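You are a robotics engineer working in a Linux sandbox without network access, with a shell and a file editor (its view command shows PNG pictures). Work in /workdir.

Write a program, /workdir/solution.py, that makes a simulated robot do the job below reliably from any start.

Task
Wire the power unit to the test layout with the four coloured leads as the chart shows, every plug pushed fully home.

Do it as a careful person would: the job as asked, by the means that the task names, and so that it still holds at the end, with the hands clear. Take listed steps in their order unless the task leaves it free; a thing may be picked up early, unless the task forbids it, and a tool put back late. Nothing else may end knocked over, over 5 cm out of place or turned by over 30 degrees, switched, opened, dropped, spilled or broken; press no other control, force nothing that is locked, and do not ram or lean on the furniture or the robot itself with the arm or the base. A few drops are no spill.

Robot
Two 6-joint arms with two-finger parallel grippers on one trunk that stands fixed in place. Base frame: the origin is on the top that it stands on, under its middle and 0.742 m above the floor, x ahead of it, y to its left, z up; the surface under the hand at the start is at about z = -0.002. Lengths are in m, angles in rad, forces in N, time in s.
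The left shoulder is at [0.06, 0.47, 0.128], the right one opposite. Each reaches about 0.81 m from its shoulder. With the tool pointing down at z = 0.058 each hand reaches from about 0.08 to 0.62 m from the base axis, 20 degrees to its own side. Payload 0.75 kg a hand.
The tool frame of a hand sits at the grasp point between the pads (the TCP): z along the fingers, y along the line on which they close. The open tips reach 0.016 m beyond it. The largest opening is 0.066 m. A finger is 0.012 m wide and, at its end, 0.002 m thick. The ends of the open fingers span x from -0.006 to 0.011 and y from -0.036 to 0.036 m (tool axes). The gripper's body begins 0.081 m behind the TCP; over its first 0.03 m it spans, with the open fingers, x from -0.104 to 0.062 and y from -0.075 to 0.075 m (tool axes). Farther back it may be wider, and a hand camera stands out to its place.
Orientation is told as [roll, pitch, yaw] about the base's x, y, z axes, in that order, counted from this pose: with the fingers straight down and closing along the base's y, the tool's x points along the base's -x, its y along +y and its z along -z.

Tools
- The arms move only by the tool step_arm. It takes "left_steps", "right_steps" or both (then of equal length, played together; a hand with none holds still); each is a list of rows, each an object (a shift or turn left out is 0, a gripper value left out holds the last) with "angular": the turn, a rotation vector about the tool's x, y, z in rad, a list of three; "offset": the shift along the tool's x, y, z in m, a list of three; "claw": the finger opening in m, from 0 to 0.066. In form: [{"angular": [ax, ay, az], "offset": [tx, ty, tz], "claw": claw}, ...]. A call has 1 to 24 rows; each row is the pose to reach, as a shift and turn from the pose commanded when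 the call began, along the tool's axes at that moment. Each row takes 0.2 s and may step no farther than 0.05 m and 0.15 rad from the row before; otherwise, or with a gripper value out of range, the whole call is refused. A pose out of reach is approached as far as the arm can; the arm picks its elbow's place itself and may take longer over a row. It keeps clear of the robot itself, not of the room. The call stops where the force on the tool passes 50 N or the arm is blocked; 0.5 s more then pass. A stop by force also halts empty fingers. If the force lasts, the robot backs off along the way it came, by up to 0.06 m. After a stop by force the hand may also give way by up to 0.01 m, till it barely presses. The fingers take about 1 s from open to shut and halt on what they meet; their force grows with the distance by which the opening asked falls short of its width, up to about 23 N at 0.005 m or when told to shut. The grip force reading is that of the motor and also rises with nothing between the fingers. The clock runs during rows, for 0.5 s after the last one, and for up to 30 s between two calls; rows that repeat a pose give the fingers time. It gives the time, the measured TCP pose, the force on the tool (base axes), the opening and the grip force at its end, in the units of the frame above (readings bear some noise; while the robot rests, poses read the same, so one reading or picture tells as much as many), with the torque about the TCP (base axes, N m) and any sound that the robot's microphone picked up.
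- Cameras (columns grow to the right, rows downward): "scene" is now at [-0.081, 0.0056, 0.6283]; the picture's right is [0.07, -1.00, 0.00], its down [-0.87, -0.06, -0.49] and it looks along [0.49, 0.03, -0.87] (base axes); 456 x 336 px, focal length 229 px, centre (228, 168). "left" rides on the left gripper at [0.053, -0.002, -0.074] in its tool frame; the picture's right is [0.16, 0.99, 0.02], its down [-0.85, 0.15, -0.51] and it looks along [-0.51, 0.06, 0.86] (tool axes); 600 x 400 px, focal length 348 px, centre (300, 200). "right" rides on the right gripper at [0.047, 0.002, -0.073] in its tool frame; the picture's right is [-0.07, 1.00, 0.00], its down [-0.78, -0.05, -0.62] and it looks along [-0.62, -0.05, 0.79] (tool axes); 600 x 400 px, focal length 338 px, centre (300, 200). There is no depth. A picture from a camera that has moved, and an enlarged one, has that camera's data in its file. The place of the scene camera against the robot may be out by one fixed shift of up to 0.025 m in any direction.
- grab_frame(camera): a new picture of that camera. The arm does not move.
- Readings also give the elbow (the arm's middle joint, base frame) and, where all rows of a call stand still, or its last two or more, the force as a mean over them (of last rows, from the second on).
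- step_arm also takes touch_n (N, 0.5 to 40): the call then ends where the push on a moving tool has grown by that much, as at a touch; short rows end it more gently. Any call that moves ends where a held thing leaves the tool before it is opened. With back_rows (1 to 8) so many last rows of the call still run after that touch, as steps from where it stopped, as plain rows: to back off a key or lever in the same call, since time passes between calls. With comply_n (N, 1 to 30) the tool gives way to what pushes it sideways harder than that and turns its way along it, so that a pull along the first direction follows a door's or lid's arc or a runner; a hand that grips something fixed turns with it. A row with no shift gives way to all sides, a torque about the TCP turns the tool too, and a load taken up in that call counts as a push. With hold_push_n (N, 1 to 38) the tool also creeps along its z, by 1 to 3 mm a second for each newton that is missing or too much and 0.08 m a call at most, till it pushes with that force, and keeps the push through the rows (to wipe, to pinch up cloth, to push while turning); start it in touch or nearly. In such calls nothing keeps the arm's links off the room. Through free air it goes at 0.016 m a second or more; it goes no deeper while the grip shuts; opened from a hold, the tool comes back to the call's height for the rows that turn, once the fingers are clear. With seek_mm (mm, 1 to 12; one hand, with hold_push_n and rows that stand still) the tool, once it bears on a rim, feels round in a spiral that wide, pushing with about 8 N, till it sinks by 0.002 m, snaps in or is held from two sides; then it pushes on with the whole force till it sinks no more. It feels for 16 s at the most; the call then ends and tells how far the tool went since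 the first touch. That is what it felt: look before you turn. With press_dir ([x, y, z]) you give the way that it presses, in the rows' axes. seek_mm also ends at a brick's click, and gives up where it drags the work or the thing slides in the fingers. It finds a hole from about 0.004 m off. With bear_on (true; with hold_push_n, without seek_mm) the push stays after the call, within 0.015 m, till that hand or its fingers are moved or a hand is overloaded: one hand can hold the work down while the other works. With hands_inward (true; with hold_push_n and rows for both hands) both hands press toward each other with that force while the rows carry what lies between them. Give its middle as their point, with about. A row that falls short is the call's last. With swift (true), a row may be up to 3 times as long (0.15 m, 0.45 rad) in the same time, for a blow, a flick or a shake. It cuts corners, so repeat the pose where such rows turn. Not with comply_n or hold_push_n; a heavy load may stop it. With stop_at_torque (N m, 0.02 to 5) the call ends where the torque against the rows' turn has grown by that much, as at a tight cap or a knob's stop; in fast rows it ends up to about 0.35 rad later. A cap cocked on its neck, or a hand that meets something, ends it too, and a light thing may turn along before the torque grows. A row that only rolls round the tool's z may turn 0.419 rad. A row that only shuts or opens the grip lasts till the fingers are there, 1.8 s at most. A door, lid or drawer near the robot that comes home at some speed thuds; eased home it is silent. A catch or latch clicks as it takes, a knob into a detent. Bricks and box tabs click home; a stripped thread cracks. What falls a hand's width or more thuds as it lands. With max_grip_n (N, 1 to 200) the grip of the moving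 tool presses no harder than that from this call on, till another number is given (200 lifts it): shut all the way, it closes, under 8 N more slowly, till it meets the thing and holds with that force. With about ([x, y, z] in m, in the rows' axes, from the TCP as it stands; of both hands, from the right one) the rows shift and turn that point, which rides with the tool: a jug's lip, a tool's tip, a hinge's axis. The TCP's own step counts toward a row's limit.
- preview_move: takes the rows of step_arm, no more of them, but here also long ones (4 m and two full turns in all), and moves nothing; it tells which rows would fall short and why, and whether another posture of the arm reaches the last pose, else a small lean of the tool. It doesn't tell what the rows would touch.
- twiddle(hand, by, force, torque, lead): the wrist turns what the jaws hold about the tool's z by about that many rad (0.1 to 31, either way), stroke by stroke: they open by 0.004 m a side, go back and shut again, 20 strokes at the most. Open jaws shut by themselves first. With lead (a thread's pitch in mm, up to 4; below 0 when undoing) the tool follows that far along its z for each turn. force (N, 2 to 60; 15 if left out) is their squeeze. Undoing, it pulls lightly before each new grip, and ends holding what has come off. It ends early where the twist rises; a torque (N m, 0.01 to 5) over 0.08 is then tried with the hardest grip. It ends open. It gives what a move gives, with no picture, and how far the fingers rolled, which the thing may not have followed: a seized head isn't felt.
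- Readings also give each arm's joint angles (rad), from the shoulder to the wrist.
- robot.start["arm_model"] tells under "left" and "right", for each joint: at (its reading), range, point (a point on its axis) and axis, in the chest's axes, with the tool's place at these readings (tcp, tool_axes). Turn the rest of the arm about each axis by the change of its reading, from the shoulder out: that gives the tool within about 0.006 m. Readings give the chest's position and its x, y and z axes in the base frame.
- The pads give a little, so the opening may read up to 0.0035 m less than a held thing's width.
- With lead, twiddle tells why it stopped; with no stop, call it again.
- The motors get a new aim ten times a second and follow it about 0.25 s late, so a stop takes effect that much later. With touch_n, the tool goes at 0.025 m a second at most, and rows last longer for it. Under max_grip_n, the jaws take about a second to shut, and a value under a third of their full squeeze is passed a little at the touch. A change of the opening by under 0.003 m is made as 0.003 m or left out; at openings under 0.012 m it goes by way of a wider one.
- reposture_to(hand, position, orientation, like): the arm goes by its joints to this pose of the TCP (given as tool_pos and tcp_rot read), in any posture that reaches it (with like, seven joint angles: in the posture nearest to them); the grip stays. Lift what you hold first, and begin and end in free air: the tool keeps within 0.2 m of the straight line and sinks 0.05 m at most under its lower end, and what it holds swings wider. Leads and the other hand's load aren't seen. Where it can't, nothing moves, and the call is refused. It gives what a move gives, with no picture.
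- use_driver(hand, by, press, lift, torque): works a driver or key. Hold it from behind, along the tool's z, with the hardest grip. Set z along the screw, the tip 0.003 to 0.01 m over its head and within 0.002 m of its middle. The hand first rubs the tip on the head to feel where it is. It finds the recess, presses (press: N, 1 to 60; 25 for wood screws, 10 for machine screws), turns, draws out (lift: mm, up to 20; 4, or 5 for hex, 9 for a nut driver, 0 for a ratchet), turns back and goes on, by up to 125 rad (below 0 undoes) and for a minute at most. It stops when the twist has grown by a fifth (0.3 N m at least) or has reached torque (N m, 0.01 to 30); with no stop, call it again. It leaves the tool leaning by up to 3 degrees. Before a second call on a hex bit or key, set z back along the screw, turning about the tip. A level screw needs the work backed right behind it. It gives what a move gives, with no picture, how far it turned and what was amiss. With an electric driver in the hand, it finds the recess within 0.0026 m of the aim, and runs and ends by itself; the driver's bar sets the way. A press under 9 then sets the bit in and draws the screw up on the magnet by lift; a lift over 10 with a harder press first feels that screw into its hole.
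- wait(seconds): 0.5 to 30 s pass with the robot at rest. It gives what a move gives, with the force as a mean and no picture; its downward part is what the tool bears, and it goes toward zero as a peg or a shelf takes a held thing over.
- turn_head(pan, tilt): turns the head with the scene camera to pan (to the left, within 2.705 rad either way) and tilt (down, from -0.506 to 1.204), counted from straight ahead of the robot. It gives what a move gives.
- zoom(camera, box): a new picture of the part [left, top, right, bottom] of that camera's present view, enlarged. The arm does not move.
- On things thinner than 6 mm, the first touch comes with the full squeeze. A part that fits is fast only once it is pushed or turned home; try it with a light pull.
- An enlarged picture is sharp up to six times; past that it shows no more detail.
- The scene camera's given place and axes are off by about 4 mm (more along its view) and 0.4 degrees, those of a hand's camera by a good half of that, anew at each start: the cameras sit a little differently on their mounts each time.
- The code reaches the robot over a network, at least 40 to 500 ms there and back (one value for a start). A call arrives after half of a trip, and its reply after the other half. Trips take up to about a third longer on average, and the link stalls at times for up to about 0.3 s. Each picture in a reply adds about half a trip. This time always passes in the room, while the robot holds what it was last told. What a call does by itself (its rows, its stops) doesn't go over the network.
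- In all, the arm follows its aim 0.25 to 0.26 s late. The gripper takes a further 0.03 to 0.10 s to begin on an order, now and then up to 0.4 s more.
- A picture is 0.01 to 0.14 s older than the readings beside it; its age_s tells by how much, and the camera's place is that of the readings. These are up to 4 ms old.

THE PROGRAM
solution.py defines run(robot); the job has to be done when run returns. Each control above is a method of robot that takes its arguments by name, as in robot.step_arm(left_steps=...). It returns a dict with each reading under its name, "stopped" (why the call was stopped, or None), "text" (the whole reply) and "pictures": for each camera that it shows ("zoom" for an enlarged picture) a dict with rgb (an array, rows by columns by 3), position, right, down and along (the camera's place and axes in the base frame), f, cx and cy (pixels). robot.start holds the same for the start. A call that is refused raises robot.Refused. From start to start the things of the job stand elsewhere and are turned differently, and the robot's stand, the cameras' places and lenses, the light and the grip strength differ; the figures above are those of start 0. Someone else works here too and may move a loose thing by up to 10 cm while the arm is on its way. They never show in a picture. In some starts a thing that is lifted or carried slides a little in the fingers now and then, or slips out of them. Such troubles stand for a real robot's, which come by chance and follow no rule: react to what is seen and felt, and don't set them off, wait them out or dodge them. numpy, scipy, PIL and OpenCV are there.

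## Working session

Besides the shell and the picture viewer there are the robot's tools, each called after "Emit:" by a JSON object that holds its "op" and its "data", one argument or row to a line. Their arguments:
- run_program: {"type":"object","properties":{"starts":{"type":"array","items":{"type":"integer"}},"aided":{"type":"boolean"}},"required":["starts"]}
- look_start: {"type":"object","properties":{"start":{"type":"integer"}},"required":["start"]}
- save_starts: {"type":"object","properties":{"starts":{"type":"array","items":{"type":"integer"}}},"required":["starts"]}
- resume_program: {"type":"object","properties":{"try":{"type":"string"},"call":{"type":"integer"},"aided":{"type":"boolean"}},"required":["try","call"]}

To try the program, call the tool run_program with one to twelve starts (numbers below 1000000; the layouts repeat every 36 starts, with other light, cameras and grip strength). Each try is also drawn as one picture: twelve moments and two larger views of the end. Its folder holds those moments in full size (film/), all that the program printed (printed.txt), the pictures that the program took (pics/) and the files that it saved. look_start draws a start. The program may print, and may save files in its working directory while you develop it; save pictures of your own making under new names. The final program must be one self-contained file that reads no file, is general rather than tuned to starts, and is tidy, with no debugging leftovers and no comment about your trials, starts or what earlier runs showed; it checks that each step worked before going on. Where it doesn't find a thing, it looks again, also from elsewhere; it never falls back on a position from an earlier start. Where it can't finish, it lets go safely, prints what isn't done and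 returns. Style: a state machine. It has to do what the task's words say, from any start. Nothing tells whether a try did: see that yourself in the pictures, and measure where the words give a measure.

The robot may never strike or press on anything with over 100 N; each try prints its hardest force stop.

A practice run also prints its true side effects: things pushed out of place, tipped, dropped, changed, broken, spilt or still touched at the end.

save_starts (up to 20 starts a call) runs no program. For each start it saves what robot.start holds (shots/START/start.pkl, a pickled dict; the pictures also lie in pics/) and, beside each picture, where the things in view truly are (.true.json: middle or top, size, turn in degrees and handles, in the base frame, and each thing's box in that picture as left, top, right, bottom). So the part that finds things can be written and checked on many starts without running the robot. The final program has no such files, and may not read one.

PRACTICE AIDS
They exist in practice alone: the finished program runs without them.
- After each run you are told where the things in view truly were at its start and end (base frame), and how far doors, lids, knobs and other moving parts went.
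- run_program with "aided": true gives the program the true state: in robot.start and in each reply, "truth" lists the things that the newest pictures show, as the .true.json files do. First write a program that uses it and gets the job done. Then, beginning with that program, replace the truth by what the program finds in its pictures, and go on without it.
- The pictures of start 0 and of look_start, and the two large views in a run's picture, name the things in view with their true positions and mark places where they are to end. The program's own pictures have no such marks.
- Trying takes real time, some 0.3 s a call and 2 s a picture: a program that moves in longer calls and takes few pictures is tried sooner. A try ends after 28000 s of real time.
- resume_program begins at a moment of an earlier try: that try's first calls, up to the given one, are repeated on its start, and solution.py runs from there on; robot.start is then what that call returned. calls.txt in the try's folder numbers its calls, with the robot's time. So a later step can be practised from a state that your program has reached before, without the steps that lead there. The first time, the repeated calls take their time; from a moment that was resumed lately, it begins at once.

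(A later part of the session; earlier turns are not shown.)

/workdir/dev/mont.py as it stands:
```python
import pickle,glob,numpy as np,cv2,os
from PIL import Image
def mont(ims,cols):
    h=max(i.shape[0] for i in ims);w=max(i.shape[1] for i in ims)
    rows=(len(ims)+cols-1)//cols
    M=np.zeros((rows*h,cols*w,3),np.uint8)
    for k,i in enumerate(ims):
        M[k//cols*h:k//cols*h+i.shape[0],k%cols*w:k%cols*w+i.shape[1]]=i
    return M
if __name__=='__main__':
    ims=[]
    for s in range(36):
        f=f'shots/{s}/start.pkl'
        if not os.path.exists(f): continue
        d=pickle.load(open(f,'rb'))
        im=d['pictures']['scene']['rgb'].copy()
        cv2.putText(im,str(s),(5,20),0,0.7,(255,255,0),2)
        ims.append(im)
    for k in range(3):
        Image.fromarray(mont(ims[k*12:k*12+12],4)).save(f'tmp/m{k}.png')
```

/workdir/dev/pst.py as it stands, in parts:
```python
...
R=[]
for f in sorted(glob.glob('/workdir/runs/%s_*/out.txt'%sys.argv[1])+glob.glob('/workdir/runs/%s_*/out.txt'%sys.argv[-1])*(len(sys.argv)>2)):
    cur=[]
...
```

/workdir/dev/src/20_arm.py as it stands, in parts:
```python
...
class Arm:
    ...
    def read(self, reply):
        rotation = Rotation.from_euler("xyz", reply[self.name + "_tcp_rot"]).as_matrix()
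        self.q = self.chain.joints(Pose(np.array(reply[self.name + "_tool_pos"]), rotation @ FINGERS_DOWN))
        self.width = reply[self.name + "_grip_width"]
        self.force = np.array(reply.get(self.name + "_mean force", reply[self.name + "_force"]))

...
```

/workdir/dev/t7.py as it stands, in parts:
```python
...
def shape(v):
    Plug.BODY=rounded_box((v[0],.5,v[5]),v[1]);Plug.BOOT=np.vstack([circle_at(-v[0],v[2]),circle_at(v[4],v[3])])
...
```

Emit:
{"op": "run_program", "data": {
  "starts": [187,188,189,190,191,192,193,194,195,196,197,198]
}}

```text
start 187: the program ran to its end; ended at 974 s after 564 calls; force stops 0; side effects: none; picture: runs/037_start187/film.png
truly, at the start (base frame, m): red lead middle [0.208, -0.054, -0.007]; red plug middle [0.208, 0.242, -0.004], turned 18.0 degrees; red plug middle [0.215, -0.33, -0.003], turned -179.0 degrees; blue lead middle [0.167, 0.014, -0.007]; blue plug middle [0.128, 0.305, -0.004], turned -42.0 degrees; blue plug middle [0.12, -0.268, -0.004], turned -75.0 degrees; green lead middle [0.361, 0.045, -0.007]; green plug middle [0.383, 0.294, -0.004], turned -34.0 degrees; green plug middle [0.307, -0.224, -0.004], turned 100.0 degrees; yellow lead middle [0.235, 0.079, -0.007]; yellow plug middle [0.255, 0.379, -0.004], turned -37.0 degrees; yellow plug middle [0.221, -0.22, -0.004], turned 92.0 degrees; test layout chart middle [0.632, 0.034, 0.119], turned -95.0 degrees; grey model paint pot middle [0.649, -0.254, 0.015], turned 86.0 degrees
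truly, at the end (base frame, m): red lead middle [0.318, 0.099, 0.004]; red plug middle [0.378, -0.13, 0.023], turned -67.0 degrees; blue lead middle [0.294, 0.112, 0.003]; blue plug middle [0.389, 0.0, 0.023], turned -129.0 degrees; green lead middle [0.298, 0.033, 0.0]; green plug middle [0.372, -0.195, 0.023], turned -3.0 degrees; yellow lead middle [0.256, 0.089, 0.0]; yellow plug middle [0.384, -0.066, 0.023], turned -59.0 degrees; yellow model paint pot middle [0.613, -0.414, 0.015], turned 3.0 degrees; blue model paint pot middle [0.646, -0.364, 0.015], turned 41.0 degrees; grey model paint pot middle [0.649, -0.254, 0.015], turned 86.0 degrees; brown model paint pot middle [0.653, -0.44, 0.015], turned -87.0 degrees; test layout chart middle [0.632, 0.034, 0.119], turned -95.0 degrees
All four leads are wired as the chart shows.

start 188: the program ran to its end; ended at 939 s after 597 calls; force stops 0; side effects: none; picture: runs/037_start188/film.png
truly, at the start (base frame, m): red lead middle [0.305, 0.006, -0.003]; red plug middle [0.322, 0.281, 0.0], turned 102.0 degrees; red plug middle [0.247, -0.264, 0.0], turned 96.0 degrees; blue lead middle [0.217, 0.053, -0.003]; blue plug middle [0.184, 0.347, 0.0], turned 23.0 degrees; blue plug middle [0.219, -0.244, 0.0], turned 42.0 degrees; green lead middle [0.373, 0.145, -0.003]; green plug middle [0.406, 0.437, 0.0], turned 62.0 degrees; green plug middle [0.335, -0.144, 0.0], turned 132.0 degrees; yellow lead middle [0.259, 0.158, -0.003]; yellow plug middle [0.336, 0.414, 0.0], turned 45.0 degrees; yellow plug middle [0.156, -0.083, 0.0], turned 80.0 degrees; test layout chart middle [0.616, 0.054, 0.122], turned -96.0 degrees; grey model paint pot middle [0.604, -0.269, 0.016],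 turned 94.0 degrees; yellow model paint pot middle [0.593, -0.348, 0.016], turned -57.0 degrees
truly, at the end (base frame, m): red lead middle [0.326, 0.117, 0.005]; red plug middle [0.361, -0.105, 0.027], turned -176.0 degrees; blue lead middle [0.263, 0.14, 0.006]; blue plug middle [0.404, 0.313, 0.026], turned -83.0 degrees; blue plug middle [0.374, 0.021, 0.026], turned -60.0 degrees; green lead middle [0.334, 0.063, 0.005]; green plug middle [0.355, -0.168, 0.026], turned -2.0 degrees; yellow lead middle [0.242, 0.116, 0.004]; yellow model paint pot middle [0.593, -0.348, 0.016], turned -57.0 degrees; brown model paint pot middle [0.593, -0.43, 0.016], turned -115.0 degrees; grey model paint pot middle [0.604, -0.269, 0.016], turned 94.0 degrees; blue model paint pot middle [0.641, -0.33, 0.016], turned 6.0 degrees; test layout chart middle [0.616, 0.054, 0.122], turned -96.0 degrees
All four leads are wired as the chart shows.

start 189: the program ran to its end; ended at 790 s after 521 calls; force stops 0; side effects: none; picture: runs/037_start189/film.png
truly, at the start (base frame, m): red lead middle [0.26, -0.001, 0.0]; red plug middle [0.282, 0.298, 0.004], turned 104.0 degrees; red plug middle [0.245, -0.3, 0.004], turned 141.0 degrees; blue lead middle [0.103, 0.0, 0.0]; blue plug middle [0.125, -0.285, 0.004], turned 70.0 degrees; green lead middle [0.336, 0.1, 0.0]; green plug middle [0.348, 0.396, 0.004], turned -79.0 degrees; green plug middle [0.323, -0.196, 0.004], turned -96.0 degrees; yellow lead middle [0.216, 0.095, 0.0]; yellow plug middle [0.23, 0.389, 0.004], turned 97.0 degrees; yellow plug middle [0.185, -0.192, 0.004], turned 55.0 degrees; test layout chart middle [0.621, 0.06, 0.132], turned -92.0 degrees; grey model paint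 pot middle [0.628, -0.241, 0.023], turned 93.0 degrees; yellow model paint pot middle [0.625, -0.341, 0.023], turned 3.0 degrees; blue model paint pot middle [0.656, -0.298, 0.023], turned 40.0 degrees
truly, at the end (base frame, m): red lead middle [0.292, 0.111, 0.009]; red plug middle [0.378, -0.123, 0.03], turned -91.0 degrees; blue lead middle [0.246, 0.155, 0.009]; blue plug middle [0.394, 0.298, 0.03], turned -77.0 degrees; blue plug middle [0.383, 0.006, 0.03], turned -176.0 degrees; green lead middle [0.286, 0.035, 0.008]; green plug middle [0.376, -0.187, 0.03], turned -70.0 degrees; yellow lead middle [0.241, 0.086, 0.009]; yellow plug middle [0.381, -0.058, 0.03], turned -15.0 degrees; yellow model paint pot middle [0.625, -0.341, 0.023], turned 3.0 degrees; grey model paint pot middle [0.628, -0.241, 0.023], turned 93.0 degrees; blue model paint pot middle [0.656, -0.298, 0.023], turned 40.0 degrees; brown model paint pot middle [0.649, -0.42, 0.023], turned -81.0 degrees; test layout chart middle [0.621, 0.06, 0.132], turned -92.0 degrees
All four leads are wired as the chart shows.

start 190: the program ran to its end; ended at 799 s after 533 calls; force stops 0; side effects: none; picture: runs/037_start190/film.png
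truly, at the start (base frame, m): red lead middle [0.273, -0.017, -0.002]; red plug middle [0.294, 0.273, 0.002], turned 20.0 degrees; red plug middle [0.289, -0.316, 0.002], turned 159.0 degrees; blue lead middle [0.201, -0.012, -0.002]; blue plug middle [0.177, 0.257, 0.002], turned 161.0 degrees; blue plug middle [0.259, -0.287, 0.002], turned 17.0 degrees; green lead middle [0.319, 0.056, -0.002]; green plug middle [0.348, 0.34, 0.002], turned 103.0 degrees; green plug middle [0.37, -0.207, 0.002], turned 71.0 degrees; yellow lead middle [0.236, 0.124, -0.001]; yellow plug middle [0.265, 0.417, 0.002], turned 29.0 degrees; yellow plug middle [0.27, -0.169, 0.002], turned 120.0 degrees; test layout chart middle [0.621, 0.083, 0.132], turned -89.0 degrees
truly, at the end (base frame, m): red lead middle [0.299, 0.125, 0.008]; red plug middle [0.377, 0.367, 0.029], turned 6.0 degrees; red plug middle [0.392, -0.106, 0.028], turned -93.0 degrees; blue lead middle [0.245, 0.146, 0.009]; blue plug middle [0.379, 0.315, 0.029], turned -4.0 degrees; blue plug middle [0.388, 0.025, 0.029], turned -125.0 degrees; green lead middle [0.285, 0.043, 0.006]; green plug middle [0.381, 0.263, 0.028], turned -108.0 degrees; green plug middle [0.394, -0.171, 0.028], turned -102.0 degrees; yellow lead middle [0.249, 0.106, 0.007]; yellow plug middle [0.382, 0.212, 0.029], turned -24.0 degrees; yellow plug middle [0.39, -0.04, 0.028], turned -91.0 degrees; yellow model paint pot middle [0.632, -0.33, 0.019], turned -61.0 degrees; brown model paint pot middle [0.657, -0.416, 0.019], turned -82.0 degrees; test layout chart middle [0.621, 0.083, 0.132], turned -89.0 degrees; blue model paint pot middle [0.687, -0.301, 0.019], turned 42.0 degrees
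All four leads are wired as the chart shows.

start 191: the program ran to its end; ended at 933 s after 573 calls; force stops 0; side effects: none; picture: runs/037_start191/film.png
truly, at the start (base frame, m): red lead middle [0.19, -0.03, -0.001]; red plug middle [0.141, 0.247, 0.003], turned 46.0 degrees; red plug middle [0.281, -0.303, 0.003], turned 162.0 degrees; blue lead middle [0.303, -0.025, -0.001]; blue plug middle [0.225, 0.258, 0.003], turned 70.0 degrees; blue plug middle [0.38, -0.288, 0.003], turned 63.0 degrees; green lead middle [0.336, 0.158, -0.001]; green plug middle [0.266, 0.39, 0.003], turned 68.0 degrees; green plug middle [0.361, -0.119, 0.003], turned 54.0 degrees; yellow lead middle [0.194, -0.018, 0.0]; yellow plug middle [0.07, 0.24, 0.003], turned -46.0 degrees; yellow plug middle [0.206, -0.297, 0.003], turned 102.0 degrees; test layout chart middle [0.611, 0.147, 0.13], turned -85.0 degrees; grey model paint pot middle [0.653, -0.199, 0.022], turned 25.0 degrees
truly, at the end (base frame, m): red lead middle [0.285, 0.125, 0.011]; red plug middle [0.357, 0.373, 0.03], turned 104.0 degrees; red plug middle [0.402, -0.098, 0.029], turned -50.0 degrees; blue lead middle [0.286, 0.102, 0.009]; blue plug middle [0.362, 0.321, 0.03], turned -26.0 degrees; blue plug middle [0.389, 0.032, 0.029], turned -61.0 degrees; green lead middle [0.298, 0.067, 0.006]; green plug middle [0.367, 0.269, 0.029], turned -133.0 degrees; green plug middle [0.408, -0.163, 0.029], turned -45.0 degrees; yellow lead middle [0.275, 0.099, 0.009]; yellow plug middle [0.372, 0.218, 0.03], turned -85.0 degrees; yellow plug middle [0.395, -0.033, 0.03], turned -145.0 degrees; test layout chart middle [0.611, 0.147, 0.13], turned -85.0 degrees; brown model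 paint pot middle [0.679, -0.371, 0.022], turned -124.0 degrees; grey model paint pot middle [0.653, -0.199, 0.022], turned 25.0 degrees; yellow model paint pot middle [0.704, -0.312, 0.022], turned -19.0 degrees
All four leads are wired as the chart shows.

start 192: the program ran to its end; ended at 1260 s after 720 calls; force stops 0; side effects: none; picture: runs/037_start192/film.png
truly, at the start (base frame, m): red lead middle [0.182, 0.0, -0.006]; red plug middle [0.143, 0.297, -0.002], turned -21.0 degrees; red plug middle [0.223, -0.297, -0.002], turned -127.0 degrees; blue lead middle [0.246, 0.194, -0.005]; blue plug middle [0.19, 0.488, -0.002], turned 16.0 degrees; blue plug middle [0.303, -0.099, -0.002], turned 128.0 degrees; green lead middle [0.247, 0.132, -0.004]; green plug middle [0.249, 0.407, -0.002], turned 45.0 degrees; green plug middle [0.304, -0.155, -0.002], turned 106.0 degrees; yellow lead middle [0.126, 0.039, -0.006]; yellow plug middle [0.071, 0.32, -0.002], turned 104.0 degrees; yellow plug middle [0.124, -0.232, -0.002], turned 130.0 degrees; test layout chart middle [0.581, 0.111, 0.128], turned -89.0 degrees; grey model paint pot middle [0.595, -0.199, 0.016], turned 51.0 degrees
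truly, at the end (base frame, m): red lead middle [0.254, 0.143, 0.006]; red plug middle [0.339, 0.394, 0.024], turned -89.0 degrees; blue lead middle [0.291, 0.188, 0.002]; blue plug middle [0.345, 0.05, 0.024], turned -61.0 degrees; green lead middle [0.248, 0.079, 0.002]; yellow lead middle [0.2, 0.091, 0.003]; yellow model paint pot middle [0.584, -0.318, 0.016], turned -59.0 degrees; grey model paint pot middle [0.595, -0.199, 0.016], turned 51.0 degrees; blue model paint pot middle [0.636, -0.285, 0.016], turned 17.0 degrees; test layout chart middle [0.581, 0.111, 0.128], turned -89.0 degrees; brown model paint pot middle [0.654, -0.419, 0.016], turned -104.0 degrees
All four leads are wired as the chart shows.

start 193: the program ran to its end; ended at 832 s after 567 calls; force stops 0; side effects: none; picture: runs/037_start193/film.png
truly, at the start (base frame, m): red plug middle [0.269, -0.275, -0.004], turned 64.0 degrees; blue lead middle [0.357, -0.027, -0.006]; blue plug middle [0.385, 0.271, -0.004], turned -43.0 degrees; blue plug middle [0.328, -0.325, -0.004], turned -39.0 degrees; green lead middle [0.332, 0.064, -0.005]; green plug middle [0.394, 0.325, -0.004], turned 128.0 degrees; yellow lead middle [0.298, 0.18, -0.007]; yellow plug middle [0.315, 0.467, -0.004], turned 43.0 degrees; test layout chart middle [0.632, 0.081, 0.114], turned -88.0 degrees; grey model paint pot middle [0.659, -0.268, 0.016], turned 108.0 degrees
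truly, at the end (base frame, m): red lead middle [0.311, 0.128, 0.005]; red plug middle [0.404, 0.364, 0.022], turned 131.0 degrees; red plug middle [0.403, -0.106, 0.022], turned -25.0 degrees; blue lead middle [0.355, 0.107, 0.006]; blue plug middle [0.404, 0.02, 0.022], turned -98.0 degrees; green lead middle [0.336, 0.064, 0.001]; green plug middle [0.403, -0.169, 0.022], turned 25.0 degrees; yellow lead middle [0.266, 0.11, 0.0]; yellow model paint pot middle [0.661, -0.342, 0.016], turned -63.0 degrees; grey model paint pot middle [0.659, -0.268, 0.016], turned 108.0 degrees; brown model paint pot middle [0.671, -0.406, 0.016], turned -80.0 degrees; test layout chart middle [0.632, 0.081, 0.114], turned -88.0 degrees; blue model paint pot middle [0.704, -0.302, 0.016], turned 12.0 degrees
All four leads are wired as the chart shows.

start 194: the program ran to its end; ended at 1382 s after 784 calls; force stops 0; side effects: none; picture: runs/037_start194/film.png
truly, at the start (base frame, m): red lead middle [0.327, -0.002, -0.006]; red plug middle [0.358, 0.298, -0.002], turned 1.0 degrees; red plug middle [0.298, -0.301, -0.002], turned 169.0 degrees; blue lead middle [0.121, 0.028, -0.006]; blue plug middle [0.121, 0.301, -0.002], turned 48.0 degrees; blue plug middle [0.151, -0.261, -0.002], turned 83.0 degrees; green lead middle [0.306, 0.123, -0.006]; green plug middle [0.347, 0.421, -0.002], turned -1.0 degrees; green plug middle [0.267, -0.175, -0.002], turned 168.0 degrees; yellow lead middle [0.186, 0.137, -0.006]; yellow plug middle [0.214, 0.407, -0.002], turned 47.0 degrees; yellow plug middle [0.208, -0.137, -0.002], turned 155.0 degrees; test layout chart middle [0.6, 0.076, 0.128], turned -94.0 degrees; grey model paint pot middle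 [0.595, -0.184, 0.015], turned 107.0 degrees
truly, at the end (base frame, m): red lead middle [0.276, 0.151, 0.005]; red plug middle [0.373, 0.394, 0.025], turned -131.0 degrees; red plug middle [0.35, -0.082, 0.025], turned -81.0 degrees; blue lead middle [0.263, 0.17, 0.005]; blue plug middle [0.357, 0.053, 0.025], turned -42.0 degrees; green lead middle [0.302, 0.082, 0.001]; green plug middle [0.347, -0.15, 0.025], turned -46.0 degrees; yellow lead middle [0.215, 0.102, 0.003]; yellow model paint pot middle [0.573, -0.365, 0.015], turned -80.0 degrees; blue model paint pot middle [0.594, -0.286, 0.015], turned 56.0 degrees; grey model paint pot middle [0.595, -0.184, 0.015], turned 107.0 degrees; brown model paint pot middle [0.646, -0.427, 0.015], turned -39.0 degrees; test layout chart middle [0.6, 0.076, 0.128], turned -94.0 degrees
drag_clear: the fingers did not close on the red cord
drag_clear: the fingers did not close on the red cord
lay_down: the left arm stopped in row 4 (left hand): the force on the tool changed by as much as was asked; the commanded pose now lies on the row's line, as far along as the tool got
All four leads are wired as the chart shows.

start 195: the program ran to its end; ended at 859 s after 508 calls; force stops 0; side effects: none; picture: runs/037_start195/film.png
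truly, at the start (base frame, m): red lead middle [0.258, 0.015, 0.002]; red plug middle [0.259, 0.314, 0.006], turned -43.0 degrees; red plug middle [0.258, -0.285, 0.006], turned 145.0 degrees; blue lead middle [0.209, 0.074, 0.002]; blue plug middle [0.234, 0.329, 0.006], turned 15.0 degrees; blue plug middle [0.211, -0.188, 0.006], turned 113.0 degrees; green lead middle [0.297, 0.093, 0.003]; green plug middle [0.37, 0.347, 0.006], turned 86.0 degrees; green plug middle [0.28, -0.183, 0.006], turned 113.0 degrees; yellow lead middle [0.086, 0.062, 0.002]; yellow plug middle [0.09, 0.326, 0.006], turned 151.0 degrees; yellow plug middle [0.123, -0.218, 0.006], turned 29.0 degrees; test layout chart middle [0.596, 0.045, 0.139], turned -97.0 degrees; grey model paint pot middle [0.602, -0.254, 0.023], turned 82.0 degrees
truly, at the end (base frame, m): red lead middle [0.277, 0.12, 0.009]; blue lead middle [0.23, 0.167, 0.01]; blue plug middle [0.351, 0.018, 0.031], turned 76.0 degrees; green lead middle [0.26, 0.067, 0.01]; yellow lead middle [0.212, 0.092, 0.012]; yellow plug middle [0.344, -0.045, 0.031], turned 2.0 degrees; yellow model paint pot middle [0.587, -0.369, 0.023], turned -51.0 degrees; brown model paint pot middle [0.569, -0.44, 0.023], turned -78.0 degrees; grey model paint pot middle [0.602, -0.254, 0.023], turned 82.0 degrees; blue model paint pot middle [0.619, -0.318, 0.023], turned 19.0 degrees; test layout chart middle [0.596, 0.045, 0.139], turned -97.0 degrees
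All four leads are wired as the chart shows.

start 196: the program ran to its end; ended at 981 s after 581 calls; force stops 0; side effects: none; picture: runs/037_start196/film.png
truly, at the start (base frame, m): red lead middle [0.241, -0.049, -0.001]; red plug middle [0.324, 0.239, 0.002], turned 40.0 degrees; red plug middle [0.16, -0.337, 0.002], turned 125.0 degrees; blue lead middle [0.194, 0.014, -0.001]; blue plug middle [0.197, 0.287, 0.002], turned 51.0 degrees; blue plug middle [0.225, -0.251, 0.002], turned 170.0 degrees; green lead middle [0.203, 0.028, -0.002]; green plug middle [0.285, 0.294, 0.002], turned 55.0 degrees; green plug middle [0.12, -0.239, 0.002], turned 35.0 degrees; yellow lead middle [0.273, 0.169, -0.002]; yellow plug middle [0.257, 0.467, 0.002], turned 61.0 degrees; yellow plug middle [0.287, -0.129, 0.002], turned 127.0 degrees; test layout chart middle [0.578, 0.052, 0.12], turned -96.0 degrees; grey model paint pot middle [0.536, -0.287, 0.02], turned 73.0 degrees
truly, at the end (base frame, m): red lead middle [0.261, 0.123, 0.006]; red plug middle [0.37, 0.36, 0.028], turned -136.0 degrees; red plug middle [0.323, -0.108, 0.027], turned 9.0 degrees; blue lead middle [0.21, 0.17, 0.007]; blue plug middle [0.366, 0.31, 0.028], turned -114.0 degrees; blue plug middle [0.336, 0.018, 0.028], turned -54.0 degrees; green lead middle [0.23, 0.051, 0.006]; green plug middle [0.36, 0.259, 0.027], turned -163.0 degrees; green plug middle [0.317, -0.172, 0.028], turned 33.0 degrees; yellow lead middle [0.25, 0.103, 0.007]; yellow plug middle [0.355, 0.209, 0.028], turned -96.0 degrees; yellow plug middle [0.33, -0.045, 0.028], turned -1.0 degrees; grey model paint pot middle [0.536, -0.287, 0.02], turned 73.0 degrees; yellow model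 paint pot middle [0.558, -0.378, 0.02], turned -38.0 degrees; brown model paint pot middle [0.543, -0.444, 0.02], turned -48.0 degrees; blue model paint pot middle [0.604, -0.333, 0.02], turned 6.0 degrees
All four leads are wired as the chart shows.

start 197: the program ran to its end; ended at 1090 s after 689 calls; force stops 0; side effects: none; picture: runs/037_start197/film.png
truly, at the start (base frame, m): red lead middle [0.3, 0.03, -0.006]; red plug middle [0.287, 0.322, -0.002], turned 54.0 degrees; red plug middle [0.25, -0.252, -0.002], turned 89.0 degrees; blue lead middle [0.09, -0.042, -0.006]; blue plug middle [0.123, 0.232, -0.002], turned 110.0 degrees; green lead middle [0.344, 0.173, -0.006]; green plug middle [0.34, 0.474, -0.002], turned 62.0 degrees; green plug middle [0.35, -0.128, -0.002], turned 139.0 degrees; yellow lead middle [0.235, 0.19, -0.006]; yellow plug middle [0.251, -0.11, -0.002], turned -175.0 degrees; test layout chart middle [0.615, 0.125, 0.126], turned -79.0 degrees
truly, at the end (base frame, m): red lead middle [0.299, 0.163, 0.003]; red plug middle [0.341, 0.42, 0.025], turned 98.0 degrees; red plug middle [0.397, -0.053, 0.025], turned -6.0 degrees; blue lead middle [0.224, 0.197, 0.003]; blue plug middle [0.348, 0.367, 0.025], turned 154.0 degrees; blue plug middle [0.381, 0.082, 0.025], turned 129.0 degrees; green lead middle [0.298, 0.086, 0.002]; green plug middle [0.354, 0.313, 0.025], turned 98.0 degrees; green plug middle [0.405, -0.12, 0.025], turned -21.0 degrees; yellow lead middle [0.234, 0.136, 0.002]; yellow plug middle [0.36, 0.26, 0.025], turned 164.0 degrees; yellow plug middle [0.389, 0.014, 0.025], turned -11.0 degrees; test layout chart middle [0.615, 0.125, 0.126], turned -79.0 degrees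; yellow model paint pot middle [0.697, -0.261, 0.016], turned 15.0 degrees; grey model paint pot middle [0.668, -0.175, 0.016], turned 65.0 degrees; brown model paint pot middle [0.712, -0.351, 0.016], turned -50.0 degrees
All four leads are wired as the chart shows.

start 198: the program ran to its end; ended at 1045 s after 650 calls; force stops 0; side effects: none; picture: runs/037_start198/film.png
truly, at the start (base frame, m): red lead middle [0.181, 0.013, -0.001]; red plug middle [0.309, -0.255, 0.002], turned 57.0 degrees; blue lead middle [0.198, 0.085, -0.001]; green lead middle [0.303, 0.229, -0.002]; green plug middle [0.283, 0.492, 0.002], turned 46.0 degrees; green plug middle [0.331, -0.048, 0.002], turned -167.0 degrees; yellow lead middle [0.23, 0.244, -0.002]; yellow plug middle [0.222, 0.537, 0.002], turned 49.0 degrees; test layout chart middle [0.601, 0.136, 0.119], turned -91.0 degrees
truly, at the end (base frame, m): red lead middle [0.273, 0.187, 0.012]; red plug middle [0.358, -0.046, 0.029], turned 62.0 degrees; blue lead middle [0.222, 0.217, 0.007]; blue plug middle [0.36, 0.088, 0.029], turned 1.0 degrees; green lead middle [0.254, 0.111, 0.006]; green plug middle [0.357, -0.113, 0.029], turned -43.0 degrees; yellow lead middle [0.222, 0.166, 0.005]; yellow plug middle [0.359, 0.021, 0.029], turned -33.0 degrees; yellow model paint pot middle [0.623, -0.307, 0.019], turned -82.0 degrees; test layout chart middle [0.601, 0.136, 0.119], turned -91.0 degrees; brown model paint pot middle [0.646, -0.381, 0.019], turned -96.0 degrees; blue model paint pot middle [0.649, -0.253, 0.019], turned 3.0 degrees; grey model paint pot middle [0.632, -0.166, 0.019], turned 98.0 degrees
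All four leads are wired as the chart shows.
```

```bash
cd /workdir; ls runs/037_start187 runs/037_start187/film; ls runs/037_start187/pics | tail -24; tail -22 runs/037_start187/calls.txt | cut -c1-120; cat runs/037_start187/printed.txt; grep -l -i thud runs/037*/calls.txt
```

```text
runs/037_start187:
calls.txt
film
film.png
pics
printed.txt
solution.py

runs/037_start187/film:
00_0s.png
01_39s.png
02_77s.png
03_116s.png
04_171s.png
05_244s.png
06_306s.png
07_424s.png
08_591s.png
09_729s.png
10_857s.png
11_974s.png
572_zoom.json
572_zoom.png
579_zoom.json
579_zoom.png
594_zoom.json
594_zoom.png
598_zoom.json
598_zoom.png
601_zoom.json
601_zoom.png
603_zoom.json
603_zoom.png
605_zoom.json
605_zoom.png
607_zoom.json
607_zoom.png
612_zoom.json
612_zoom.png
614_zoom.json
614_zoom.png
616_zoom.json
616_zoom.png
618_zoom.json
618_zoom.png
543 941.0 s step_arm
544 941.3 s zoom
545 943.1 s step_arm
546 945.7 s step_arm
547 946.0 s zoom
548 948.1 s step_arm
549 948.4 s zoom
550 950.5 s step_arm
551 950.8 s zoom
552 953.0 s step_arm
553 953.3 s zoom
554 956.1 s step_arm
555 957.9 s step_arm
556 960.8 s step_arm
557 961.1 s zoom
558 963.2 s step_arm
559 963.5 s zoom
560 965.6 s step_arm
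561 965.8 s zoom
562 968.6 s step_arm
563 968.9 s zoom
564 973.5 s step_arm
All four leads are wired as the chart shows.
```

```bash
cd /workdir/dev; cat > fin.py <<'E'
"""fin.py RUNPREFIX [first count]: the last eight close-ups of each try, one row a try"""
import sys,glob,cv2,numpy as np
runs=sorted(glob.glob('/workdir/runs/%s_*'%sys.argv[1]))
if len(sys.argv)>2: runs=runs[int(sys.argv[2]):][:int(sys.argv[3])]
rows=[]
for r in runs:
    fs=sorted(glob.glob(r+'/pics/*_zoom.png'),key=lambda f:int(f.split('/')[-1].split('_')[0]))[-8:]
    ims=[]
    for f in fs:
        im=cv2.imread(f)[::-1,::-1];h,w=im.shape[:2]
        ims.append(cv2.resize(im[:int(h*.85),w//2-int(h*.425):w//2+int(h*.425)],(190,190),interpolation=cv2.INTER_AREA))
    row=np.hstack(ims);cv2.putText(row,r.split('start')[1],(3,183),0,0.6,(255,0,255),2);rows.append(row)
cv2.imwrite('/workdir/tmp/fin%s.png'%(sys.argv[2] if len(sys.argv)>2 else ''),np.vstack(rows))
E
python3 fin.py 037 0 6; python3 fin.py 037 6 6
```

```text
(no output)
```

View /workdir/tmp/fin0.png

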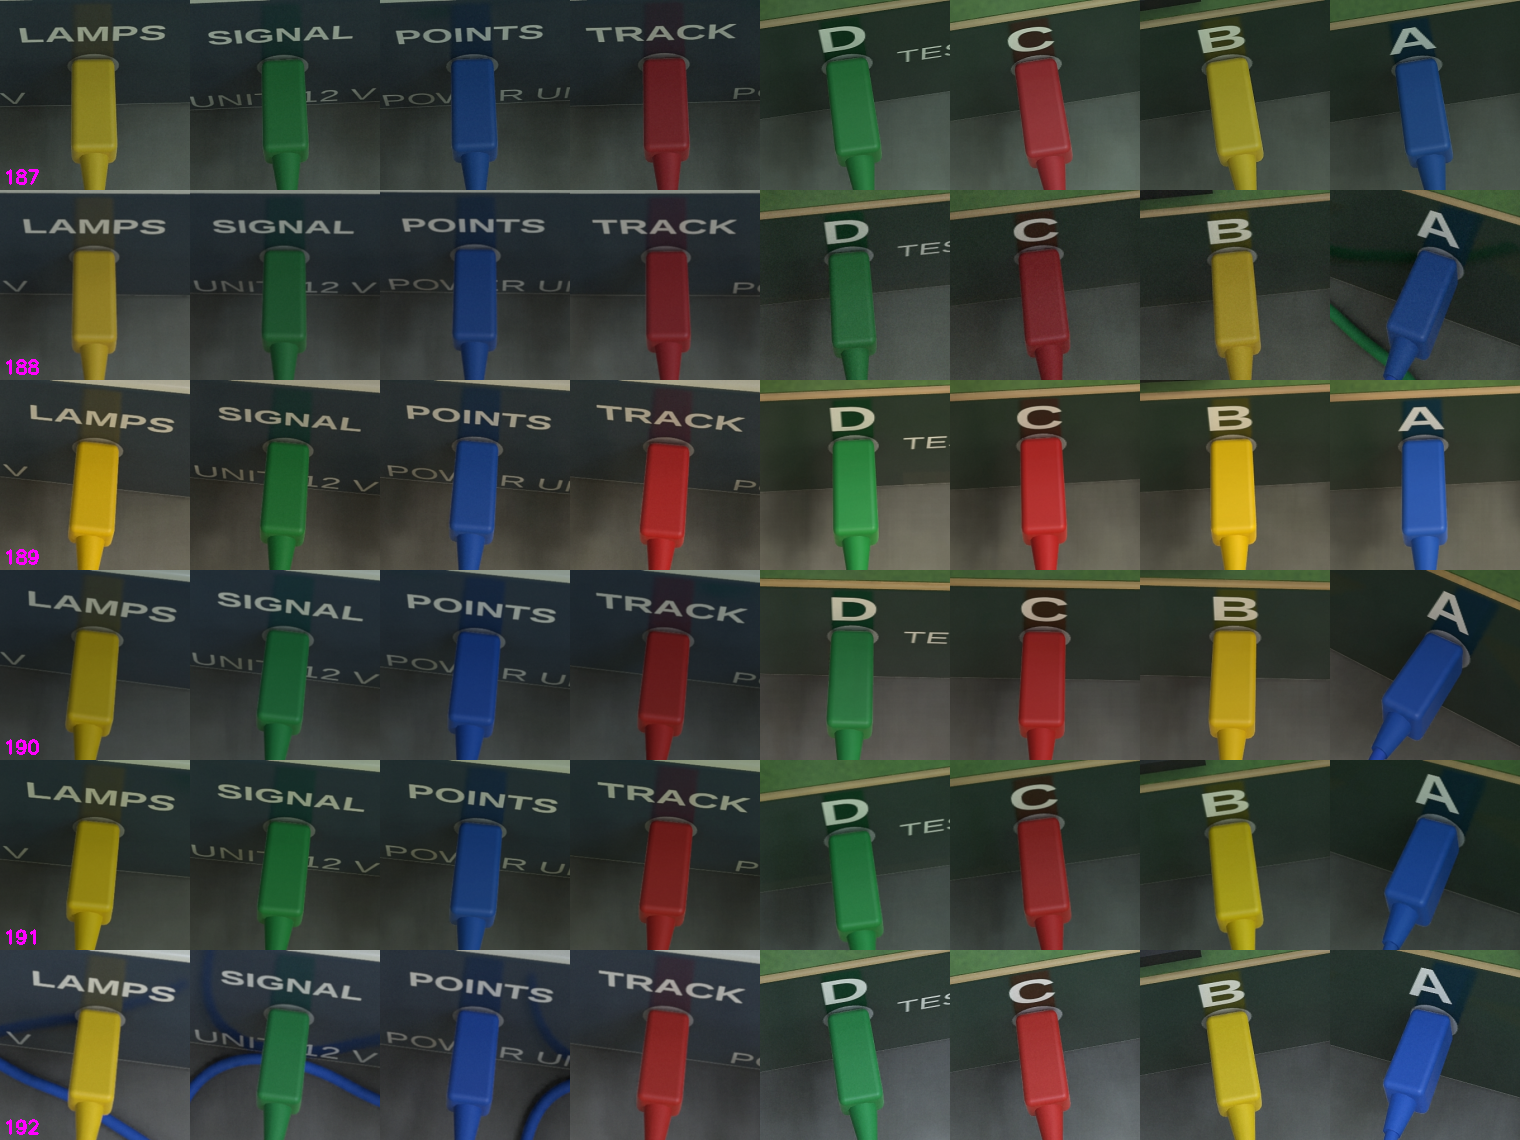

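View /workdir/tmp/fin6.png

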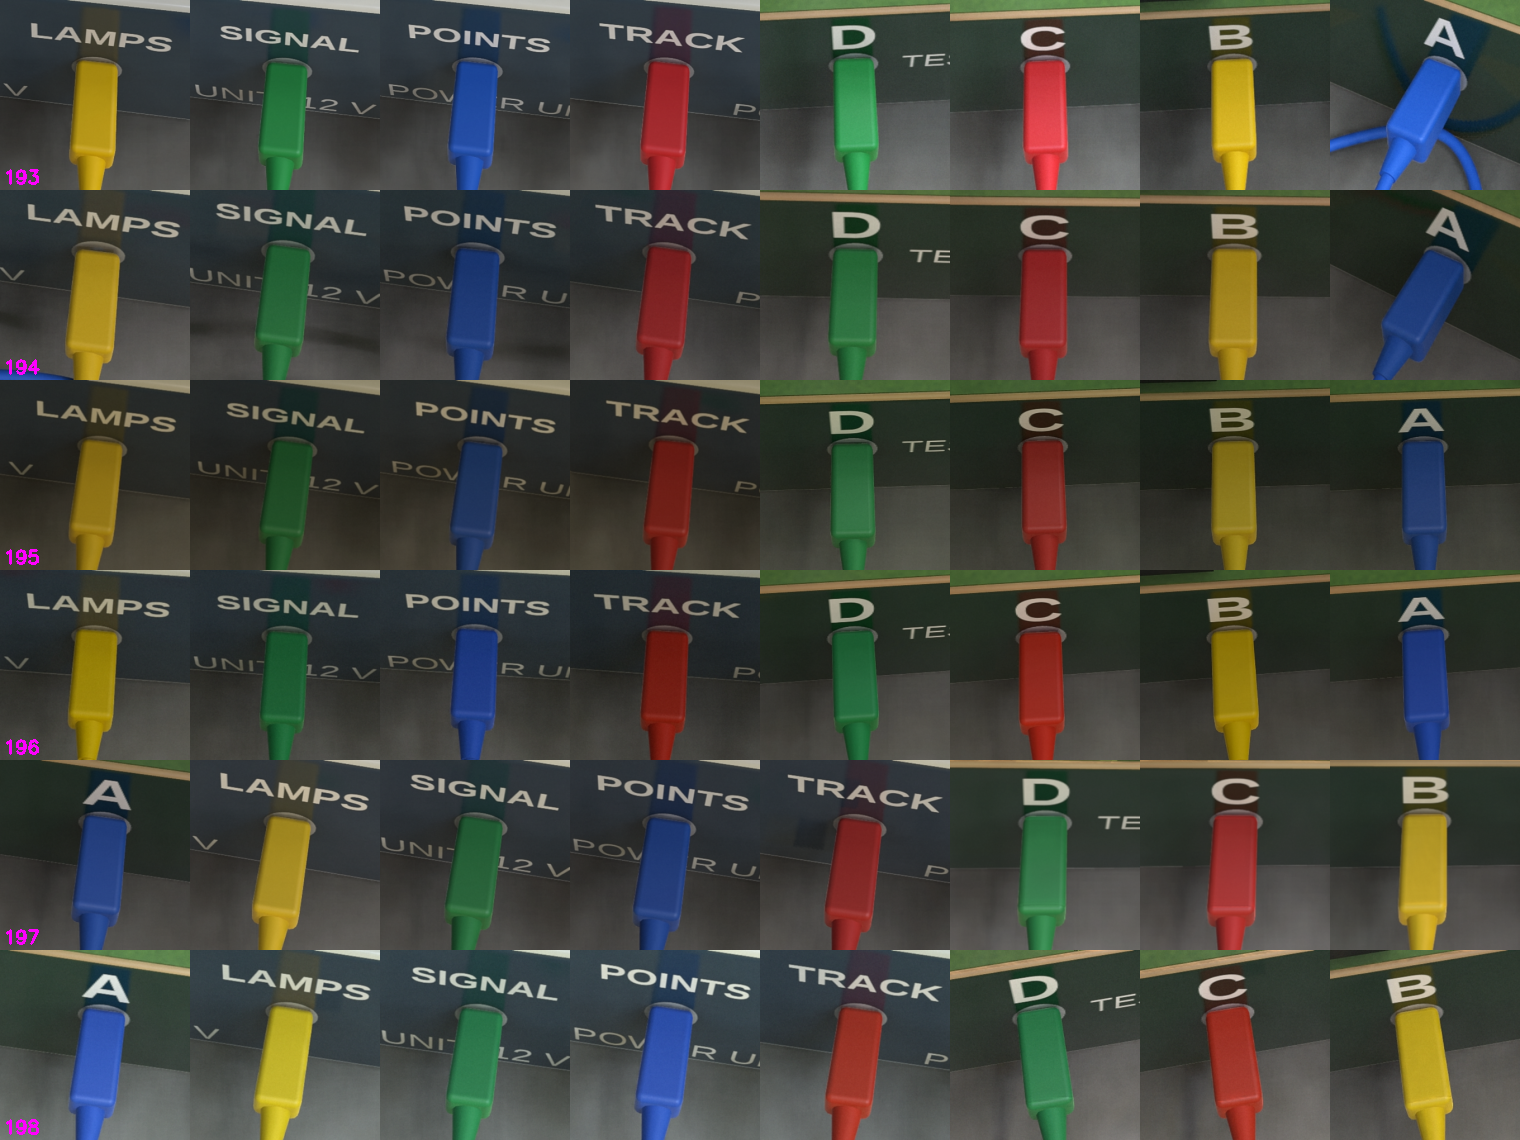

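```bash
cd /workdir/dev; python3 - <<'E'
import glob,cv2,numpy as np
rows=[]
for r in ('037_start194','037_start198','037_start196'):
    fs=sorted(glob.glob('/workdir/runs/'+r+'/pics/*_zoom.png'),key=lambda f:int(f.split('/')[-1].split('_')[0]))[-8:-4]
    ims=[]
    for f in fs:
        im=cv2.imread(f)[::-1,::-1];h,w=im.shape[:2];print(f,h,w)
        c=im[int(h*.16):int(h*.42),w//2-int(h*.17):w//2+int(h*.17)]
        ims.append(cv2.resize(np.clip(c*1.5,0,255).astype(np.uint8),(380,290),interpolation=cv2.INTER_CUBIC))
    rows.append(np.hstack(ims))
cv2.imwrite('/workdir/tmp/m.png',np.vstack(rows))
E
cat ../runs/0{26,31,36}*/out.txt | grep ' seat ' | sed 's/.*seat [a-z]* \[ *//' | awk '{printf "%.1f\n", int($1*2.5-0.5)/2.5}' | sort -n | uniq -c | tr '\n' ';'
```

```text
/workdir/runs/037_start194/pics/826_zoom.png 400 600
/workdir/runs/037_start194/pics/828_zoom.png 400 600
/workdir/runs/037_start194/pics/830_zoom.png 400 600
/workdir/runs/037_start194/pics/832_zoom.png 400 600
/workdir/runs/037_start198/pics/688_zoom.png 400 600
/workdir/runs/037_start198/pics/690_zoom.png 400 600
/workdir/runs/037_start198/pics/692_zoom.png 400 600
/workdir/runs/037_start198/pics/694_zoom.png 400 600
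/workdir/runs/037_start196/pics/618_zoom.png 400 600
/workdir/runs/037_start196/pics/620_zoom.png 400 600
/workdir/runs/037_start196/pics/622_zoom.png 400 600
/workdir/runs/037_start196/pics/624_zoom.png 400 600
      2 -3.6;      1 -2.4;      4 -1.6;      6 -1.2;     39 -0.8;    148 -0.4;    181 -0.0;     81 0.0;     11 0.4;
```

View /workdir/tmp/m.png

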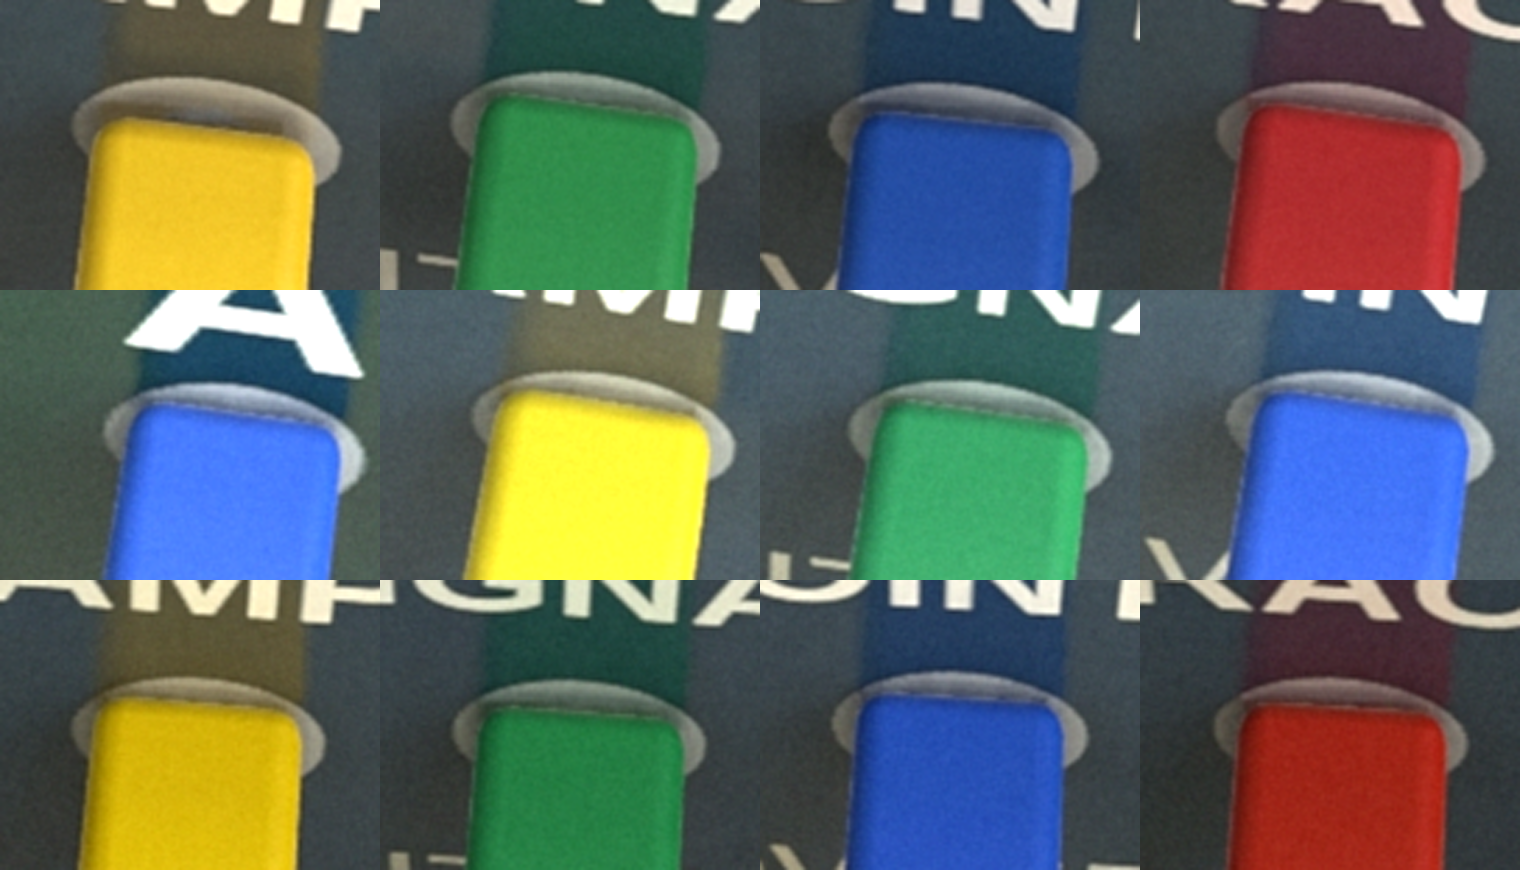

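```bash
cd /workdir/dev; cat lib.py; python3 - <<'E'
import glob,cv2,numpy as np,json
fs=sorted(glob.glob('/workdir/runs/037_start194/pics/*_zoom.json'),key=lambda f:int(f.split('/')[-1].split('_')[0]))
print(open(fs[-8]).read())
E
```

```text
import glob,pickle,json,os,sys
sys.path.insert(0,'/workdir/dev')
from mont import mont,Image
def note(*a): print(*a)
exec(compile(''.join(open(f).read() for f in sorted(glob.glob('/workdir/dev/src/*.py'))),'src','exec'))
np.set_printoptions(precision=4,suppress=True,linewidth=200)
class Lazy(dict):
    def __missing__(s,k):
        if k=='rgb': return np.array(Image.open(s['file']).convert('RGB'))
        raise KeyError(k)
def load(run):
    if not run.startswith('/'): run='/workdir/runs/'+run
    L=[]
    with open(run+'/log.pkl','rb') as f:
        while True:
            try:L.append(pickle.load(f))
            except EOFError:break
    fs=sorted(glob.glob(run+'/pics/*.png'),key=lambda f:int(os.path.basename(f).split('_')[0]))
    js=[json.load(open(f[:-3]+'json')) for f in fs];k=0
    for i,(n,_,o) in enumerate(L):
        for c,p in o['pictures'].items():
            p=o['pictures'][c]=Lazy(p)
            for j in range(k if i else 0,len(fs)):
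                if fs[j].endswith(c+'.png') and np.allclose(js[j]['position'],p['position']) and js[j]['f']==p['f']:
                    p['file']=fs[j];k=max(k,j+1);break
    return L
class Fake:
    def __init__(s,L): s.start=L[0][2]
def pictures(L,arms=None):
    arms=arms or {h:Arm(Fake(L),h) for h in('left','right')};P=[]
    for i,(n,k,o) in enumerate(L):
        if n=='step_arm':
            for a in arms.values(): a.read(o)
        for c,p in o['pictures'].items():
            h=k.get('camera',c)
            if h in arms and 'file' in p: P.append(Picture(arms[h],o,c));P[-1].i=i;P[-1].file=p['file']
    return arms,P
def show(ims,cols,sc=1):
    M=mont(ims,cols)
    if sc!=1: M=cv2.resize(M,None,fx=sc,fy=sc,interpolation=cv2.INTER_AREA)
    Image.fromarray(M).save('/workdir/tmp/m.png')
def label(im,t):
    cv2.putText(im,str(t),(4,22),0,0.7,(255,0,255),2);return im
def calibrated(run):
    L=load(run);arms,P=pictures(L);E,V=pickle.load(open(f'/workdir/runs/{run}/cal.pkl','rb'))
    for h,a in arms.items():
        a.errors=E[h]
        if os.path.exists(f'/workdir/runs/{run}/whites.pkl'):
            a.whites=pickle.load(open(f'/workdir/runs/{run}/whites.pkl','rb'))[h];continue
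        cal=[int(l[1:l.index(']')]) for l in open(f'/workdir/runs/{run}/out.txt') if ' CAL ' in l][-1]
        last=[p for p in P if p.arm is a and p.i<=cal and L[p.i][0]=='grab_frame'][-1]
        a.whites[h]=np.median(last.rgb[:100],axis=(0,1))
        z=[p for p in P if p.arm is a and p.i==last.i+1]
        if z: a.whites['zoom']=np.median(z[0].rgb[:100],axis=(0,1))
        else:
            seen={int(l[1:l.index(']')]) for l in open(f'/workdir/runs/{run}/out.txt') if ' seen ' in l or ' spot ' in l}
            Z=[np.median(p.rgb[:200:4,::4],axis=(0,1)) for p in P if p.arm is a and p.i in seen][:8]
            a.whites['zoom']=np.median([z/z.mean() for z in Z],0)*a.whites[h].mean() if Z else a.whites[h]
    return L,arms,P,[Panel(v) for v in V]
def table_z(s):
    from truth import things
    return [t for t in things(s%36) if 'chart' in t['name']][0]['foot_top_z'][0]
def draw(plug,p,im=None,c=(255,255,255)):
    im=p.rgb.copy() if im is None else im
    for u in plug.pixels(p,plug.outline(p)[0]): cv2.circle(im,tuple((u*8).round().astype(int).tolist()),14,c,-1,cv2.LINE_AA,3)
    cv2.circle(im,tuple(p.project(plug.point(Plug.TIP)).round().astype(int).tolist()),4,(255,0,255),-1)
    return im
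def say(g): return '%s %s ypr %s w %.2f m %.2f'%(g.colour,(g.pose.p*1000).round(1),Rotation.from_matrix(g.pose.R@turn([g.roll,0,0])).as_euler('ZYX',degrees=True).round(1),g.width*1000,g.match)
def why(room,arm,pose,opening):
    q=arm.joints_for(pose);centres,radii=arm_spheres(arm,q,opening);other=room.arms[arm is room.arms[0]];others,sizes=arm_spheres(other,other.q,other.width)
    G={f'furn{k}':b.distance(centres)-radii for k,b in enumerate(room.furniture+room.plugs)}
    G.update({f'stand{k}':b.distance(centres[:-3])-radii[:-3] for k,b in enumerate(room.stands)})
    G.update(other=cdist(others,centres)-sizes[:,None]-radii-0.03,own=cdist(centres[-3:],centres[:-6])-radii[-3:,None]-radii[:-6],bench=centres[:,2]-radii-room.bench+0.008,lim=0.3*(np.r_[q-arm.chain.limits[:,0],arm.chain.limits[:,1]-q,q[[2,4]]-0.25]-0.04))
    return q,[(k,int(v.argmin()),round(float(v.min()),4)) for k,v in sorted(G.items(),key=lambda kv:kv[1].min())[:3]]
def state(run,i):
    L,arms,P,panels=calibrated(run);room=Room([arms['left'],arms['right']]);room.furnish(panels)
    for n,k,o in L[:i+1]:
        if n=='step_arm':
            for a in arms.values(): a.read(o)
    return L,arms,{p.i:p for p in P},panels,room
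def true_room(s):
    from truth import things
    c=[t for t in things(s) if 'chart' in t['name']][0]
    yaw=np.radians([v for k,v in c.items() if 'turn' in k or 'yaw' in k][0]+90)
    F=Pose.level([*c['centre'][:2],c['foot_top_z'][0]+0.033],yaw)
    panels=[Panel([*F.outer([-0.225,0.205,0]),yaw,0.053]),Panel([*F.outer([-0.225,-0.158,0]),yaw,0.067])]
    st=pickle.load(open(f'/workdir/shots/{s}/start.pkl','rb'))
    class R: start=st
    arms=[Arm(R,'left'),Arm(R,'right')]
    for a in arms: a.q=a.joints_for(a.parked)
    room=Room(arms);room.furnish(panels)
    return arms,panels,room
def job_at(run,i,since):
    L,arms,P,panels,room=state(run,i)
    j=Job.__new__(Job);j.arms=room.arms;j.room=room;j.panels=panels;j.widths=[0.013];j.connections=[]
    j.cords={c:np.zeros((0,3)) for c in LEADS}
    for k,p in P.items():
        if since<k<=i and p.f<400:
            for c in LEADS: j.cords[c]=thinned(np.vstack([j.cords[c],lead_points(p,room,c)[0]]),0.002)
    return j,L,P
def topmap(j,marks=()):
    im=np.full((500,1200,3),255,np.uint8);uv=lambda p:(int(650-p[1]*1000),int(500-p[0]*1000))
    col=dict(red=(255,0,0),blue=(0,0,255),green=(0,160,0),yellow=(220,180,0))
    x,y=np.meshgrid(0.5-np.arange(500)/1000,0.65-np.arange(1200)/1000,indexing='ij');G=np.stack([x,y,0*x],-1)
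    for b in j.room.furniture+j.room.stands: im[b.distance(G)<=0]=200
    for c,P in j.cords.items():
        for p in P: cv2.circle(im,uv(p),1,col[c],-1)
    for m in marks: cv2.circle(im,uv(m),5,(0,0,0),2)
    return im
{"position": [0.2916, 0.2356, 0.2021], "right": [-0.107, 0.9939, -0.029], "down": [0.7328, 0.0985, 0.6733], "along": [0.672, 0.0508, -0.7388], "f": 1111.5, "cx": 381.6, "cy": 613.6, "age_s": 0.039}
```

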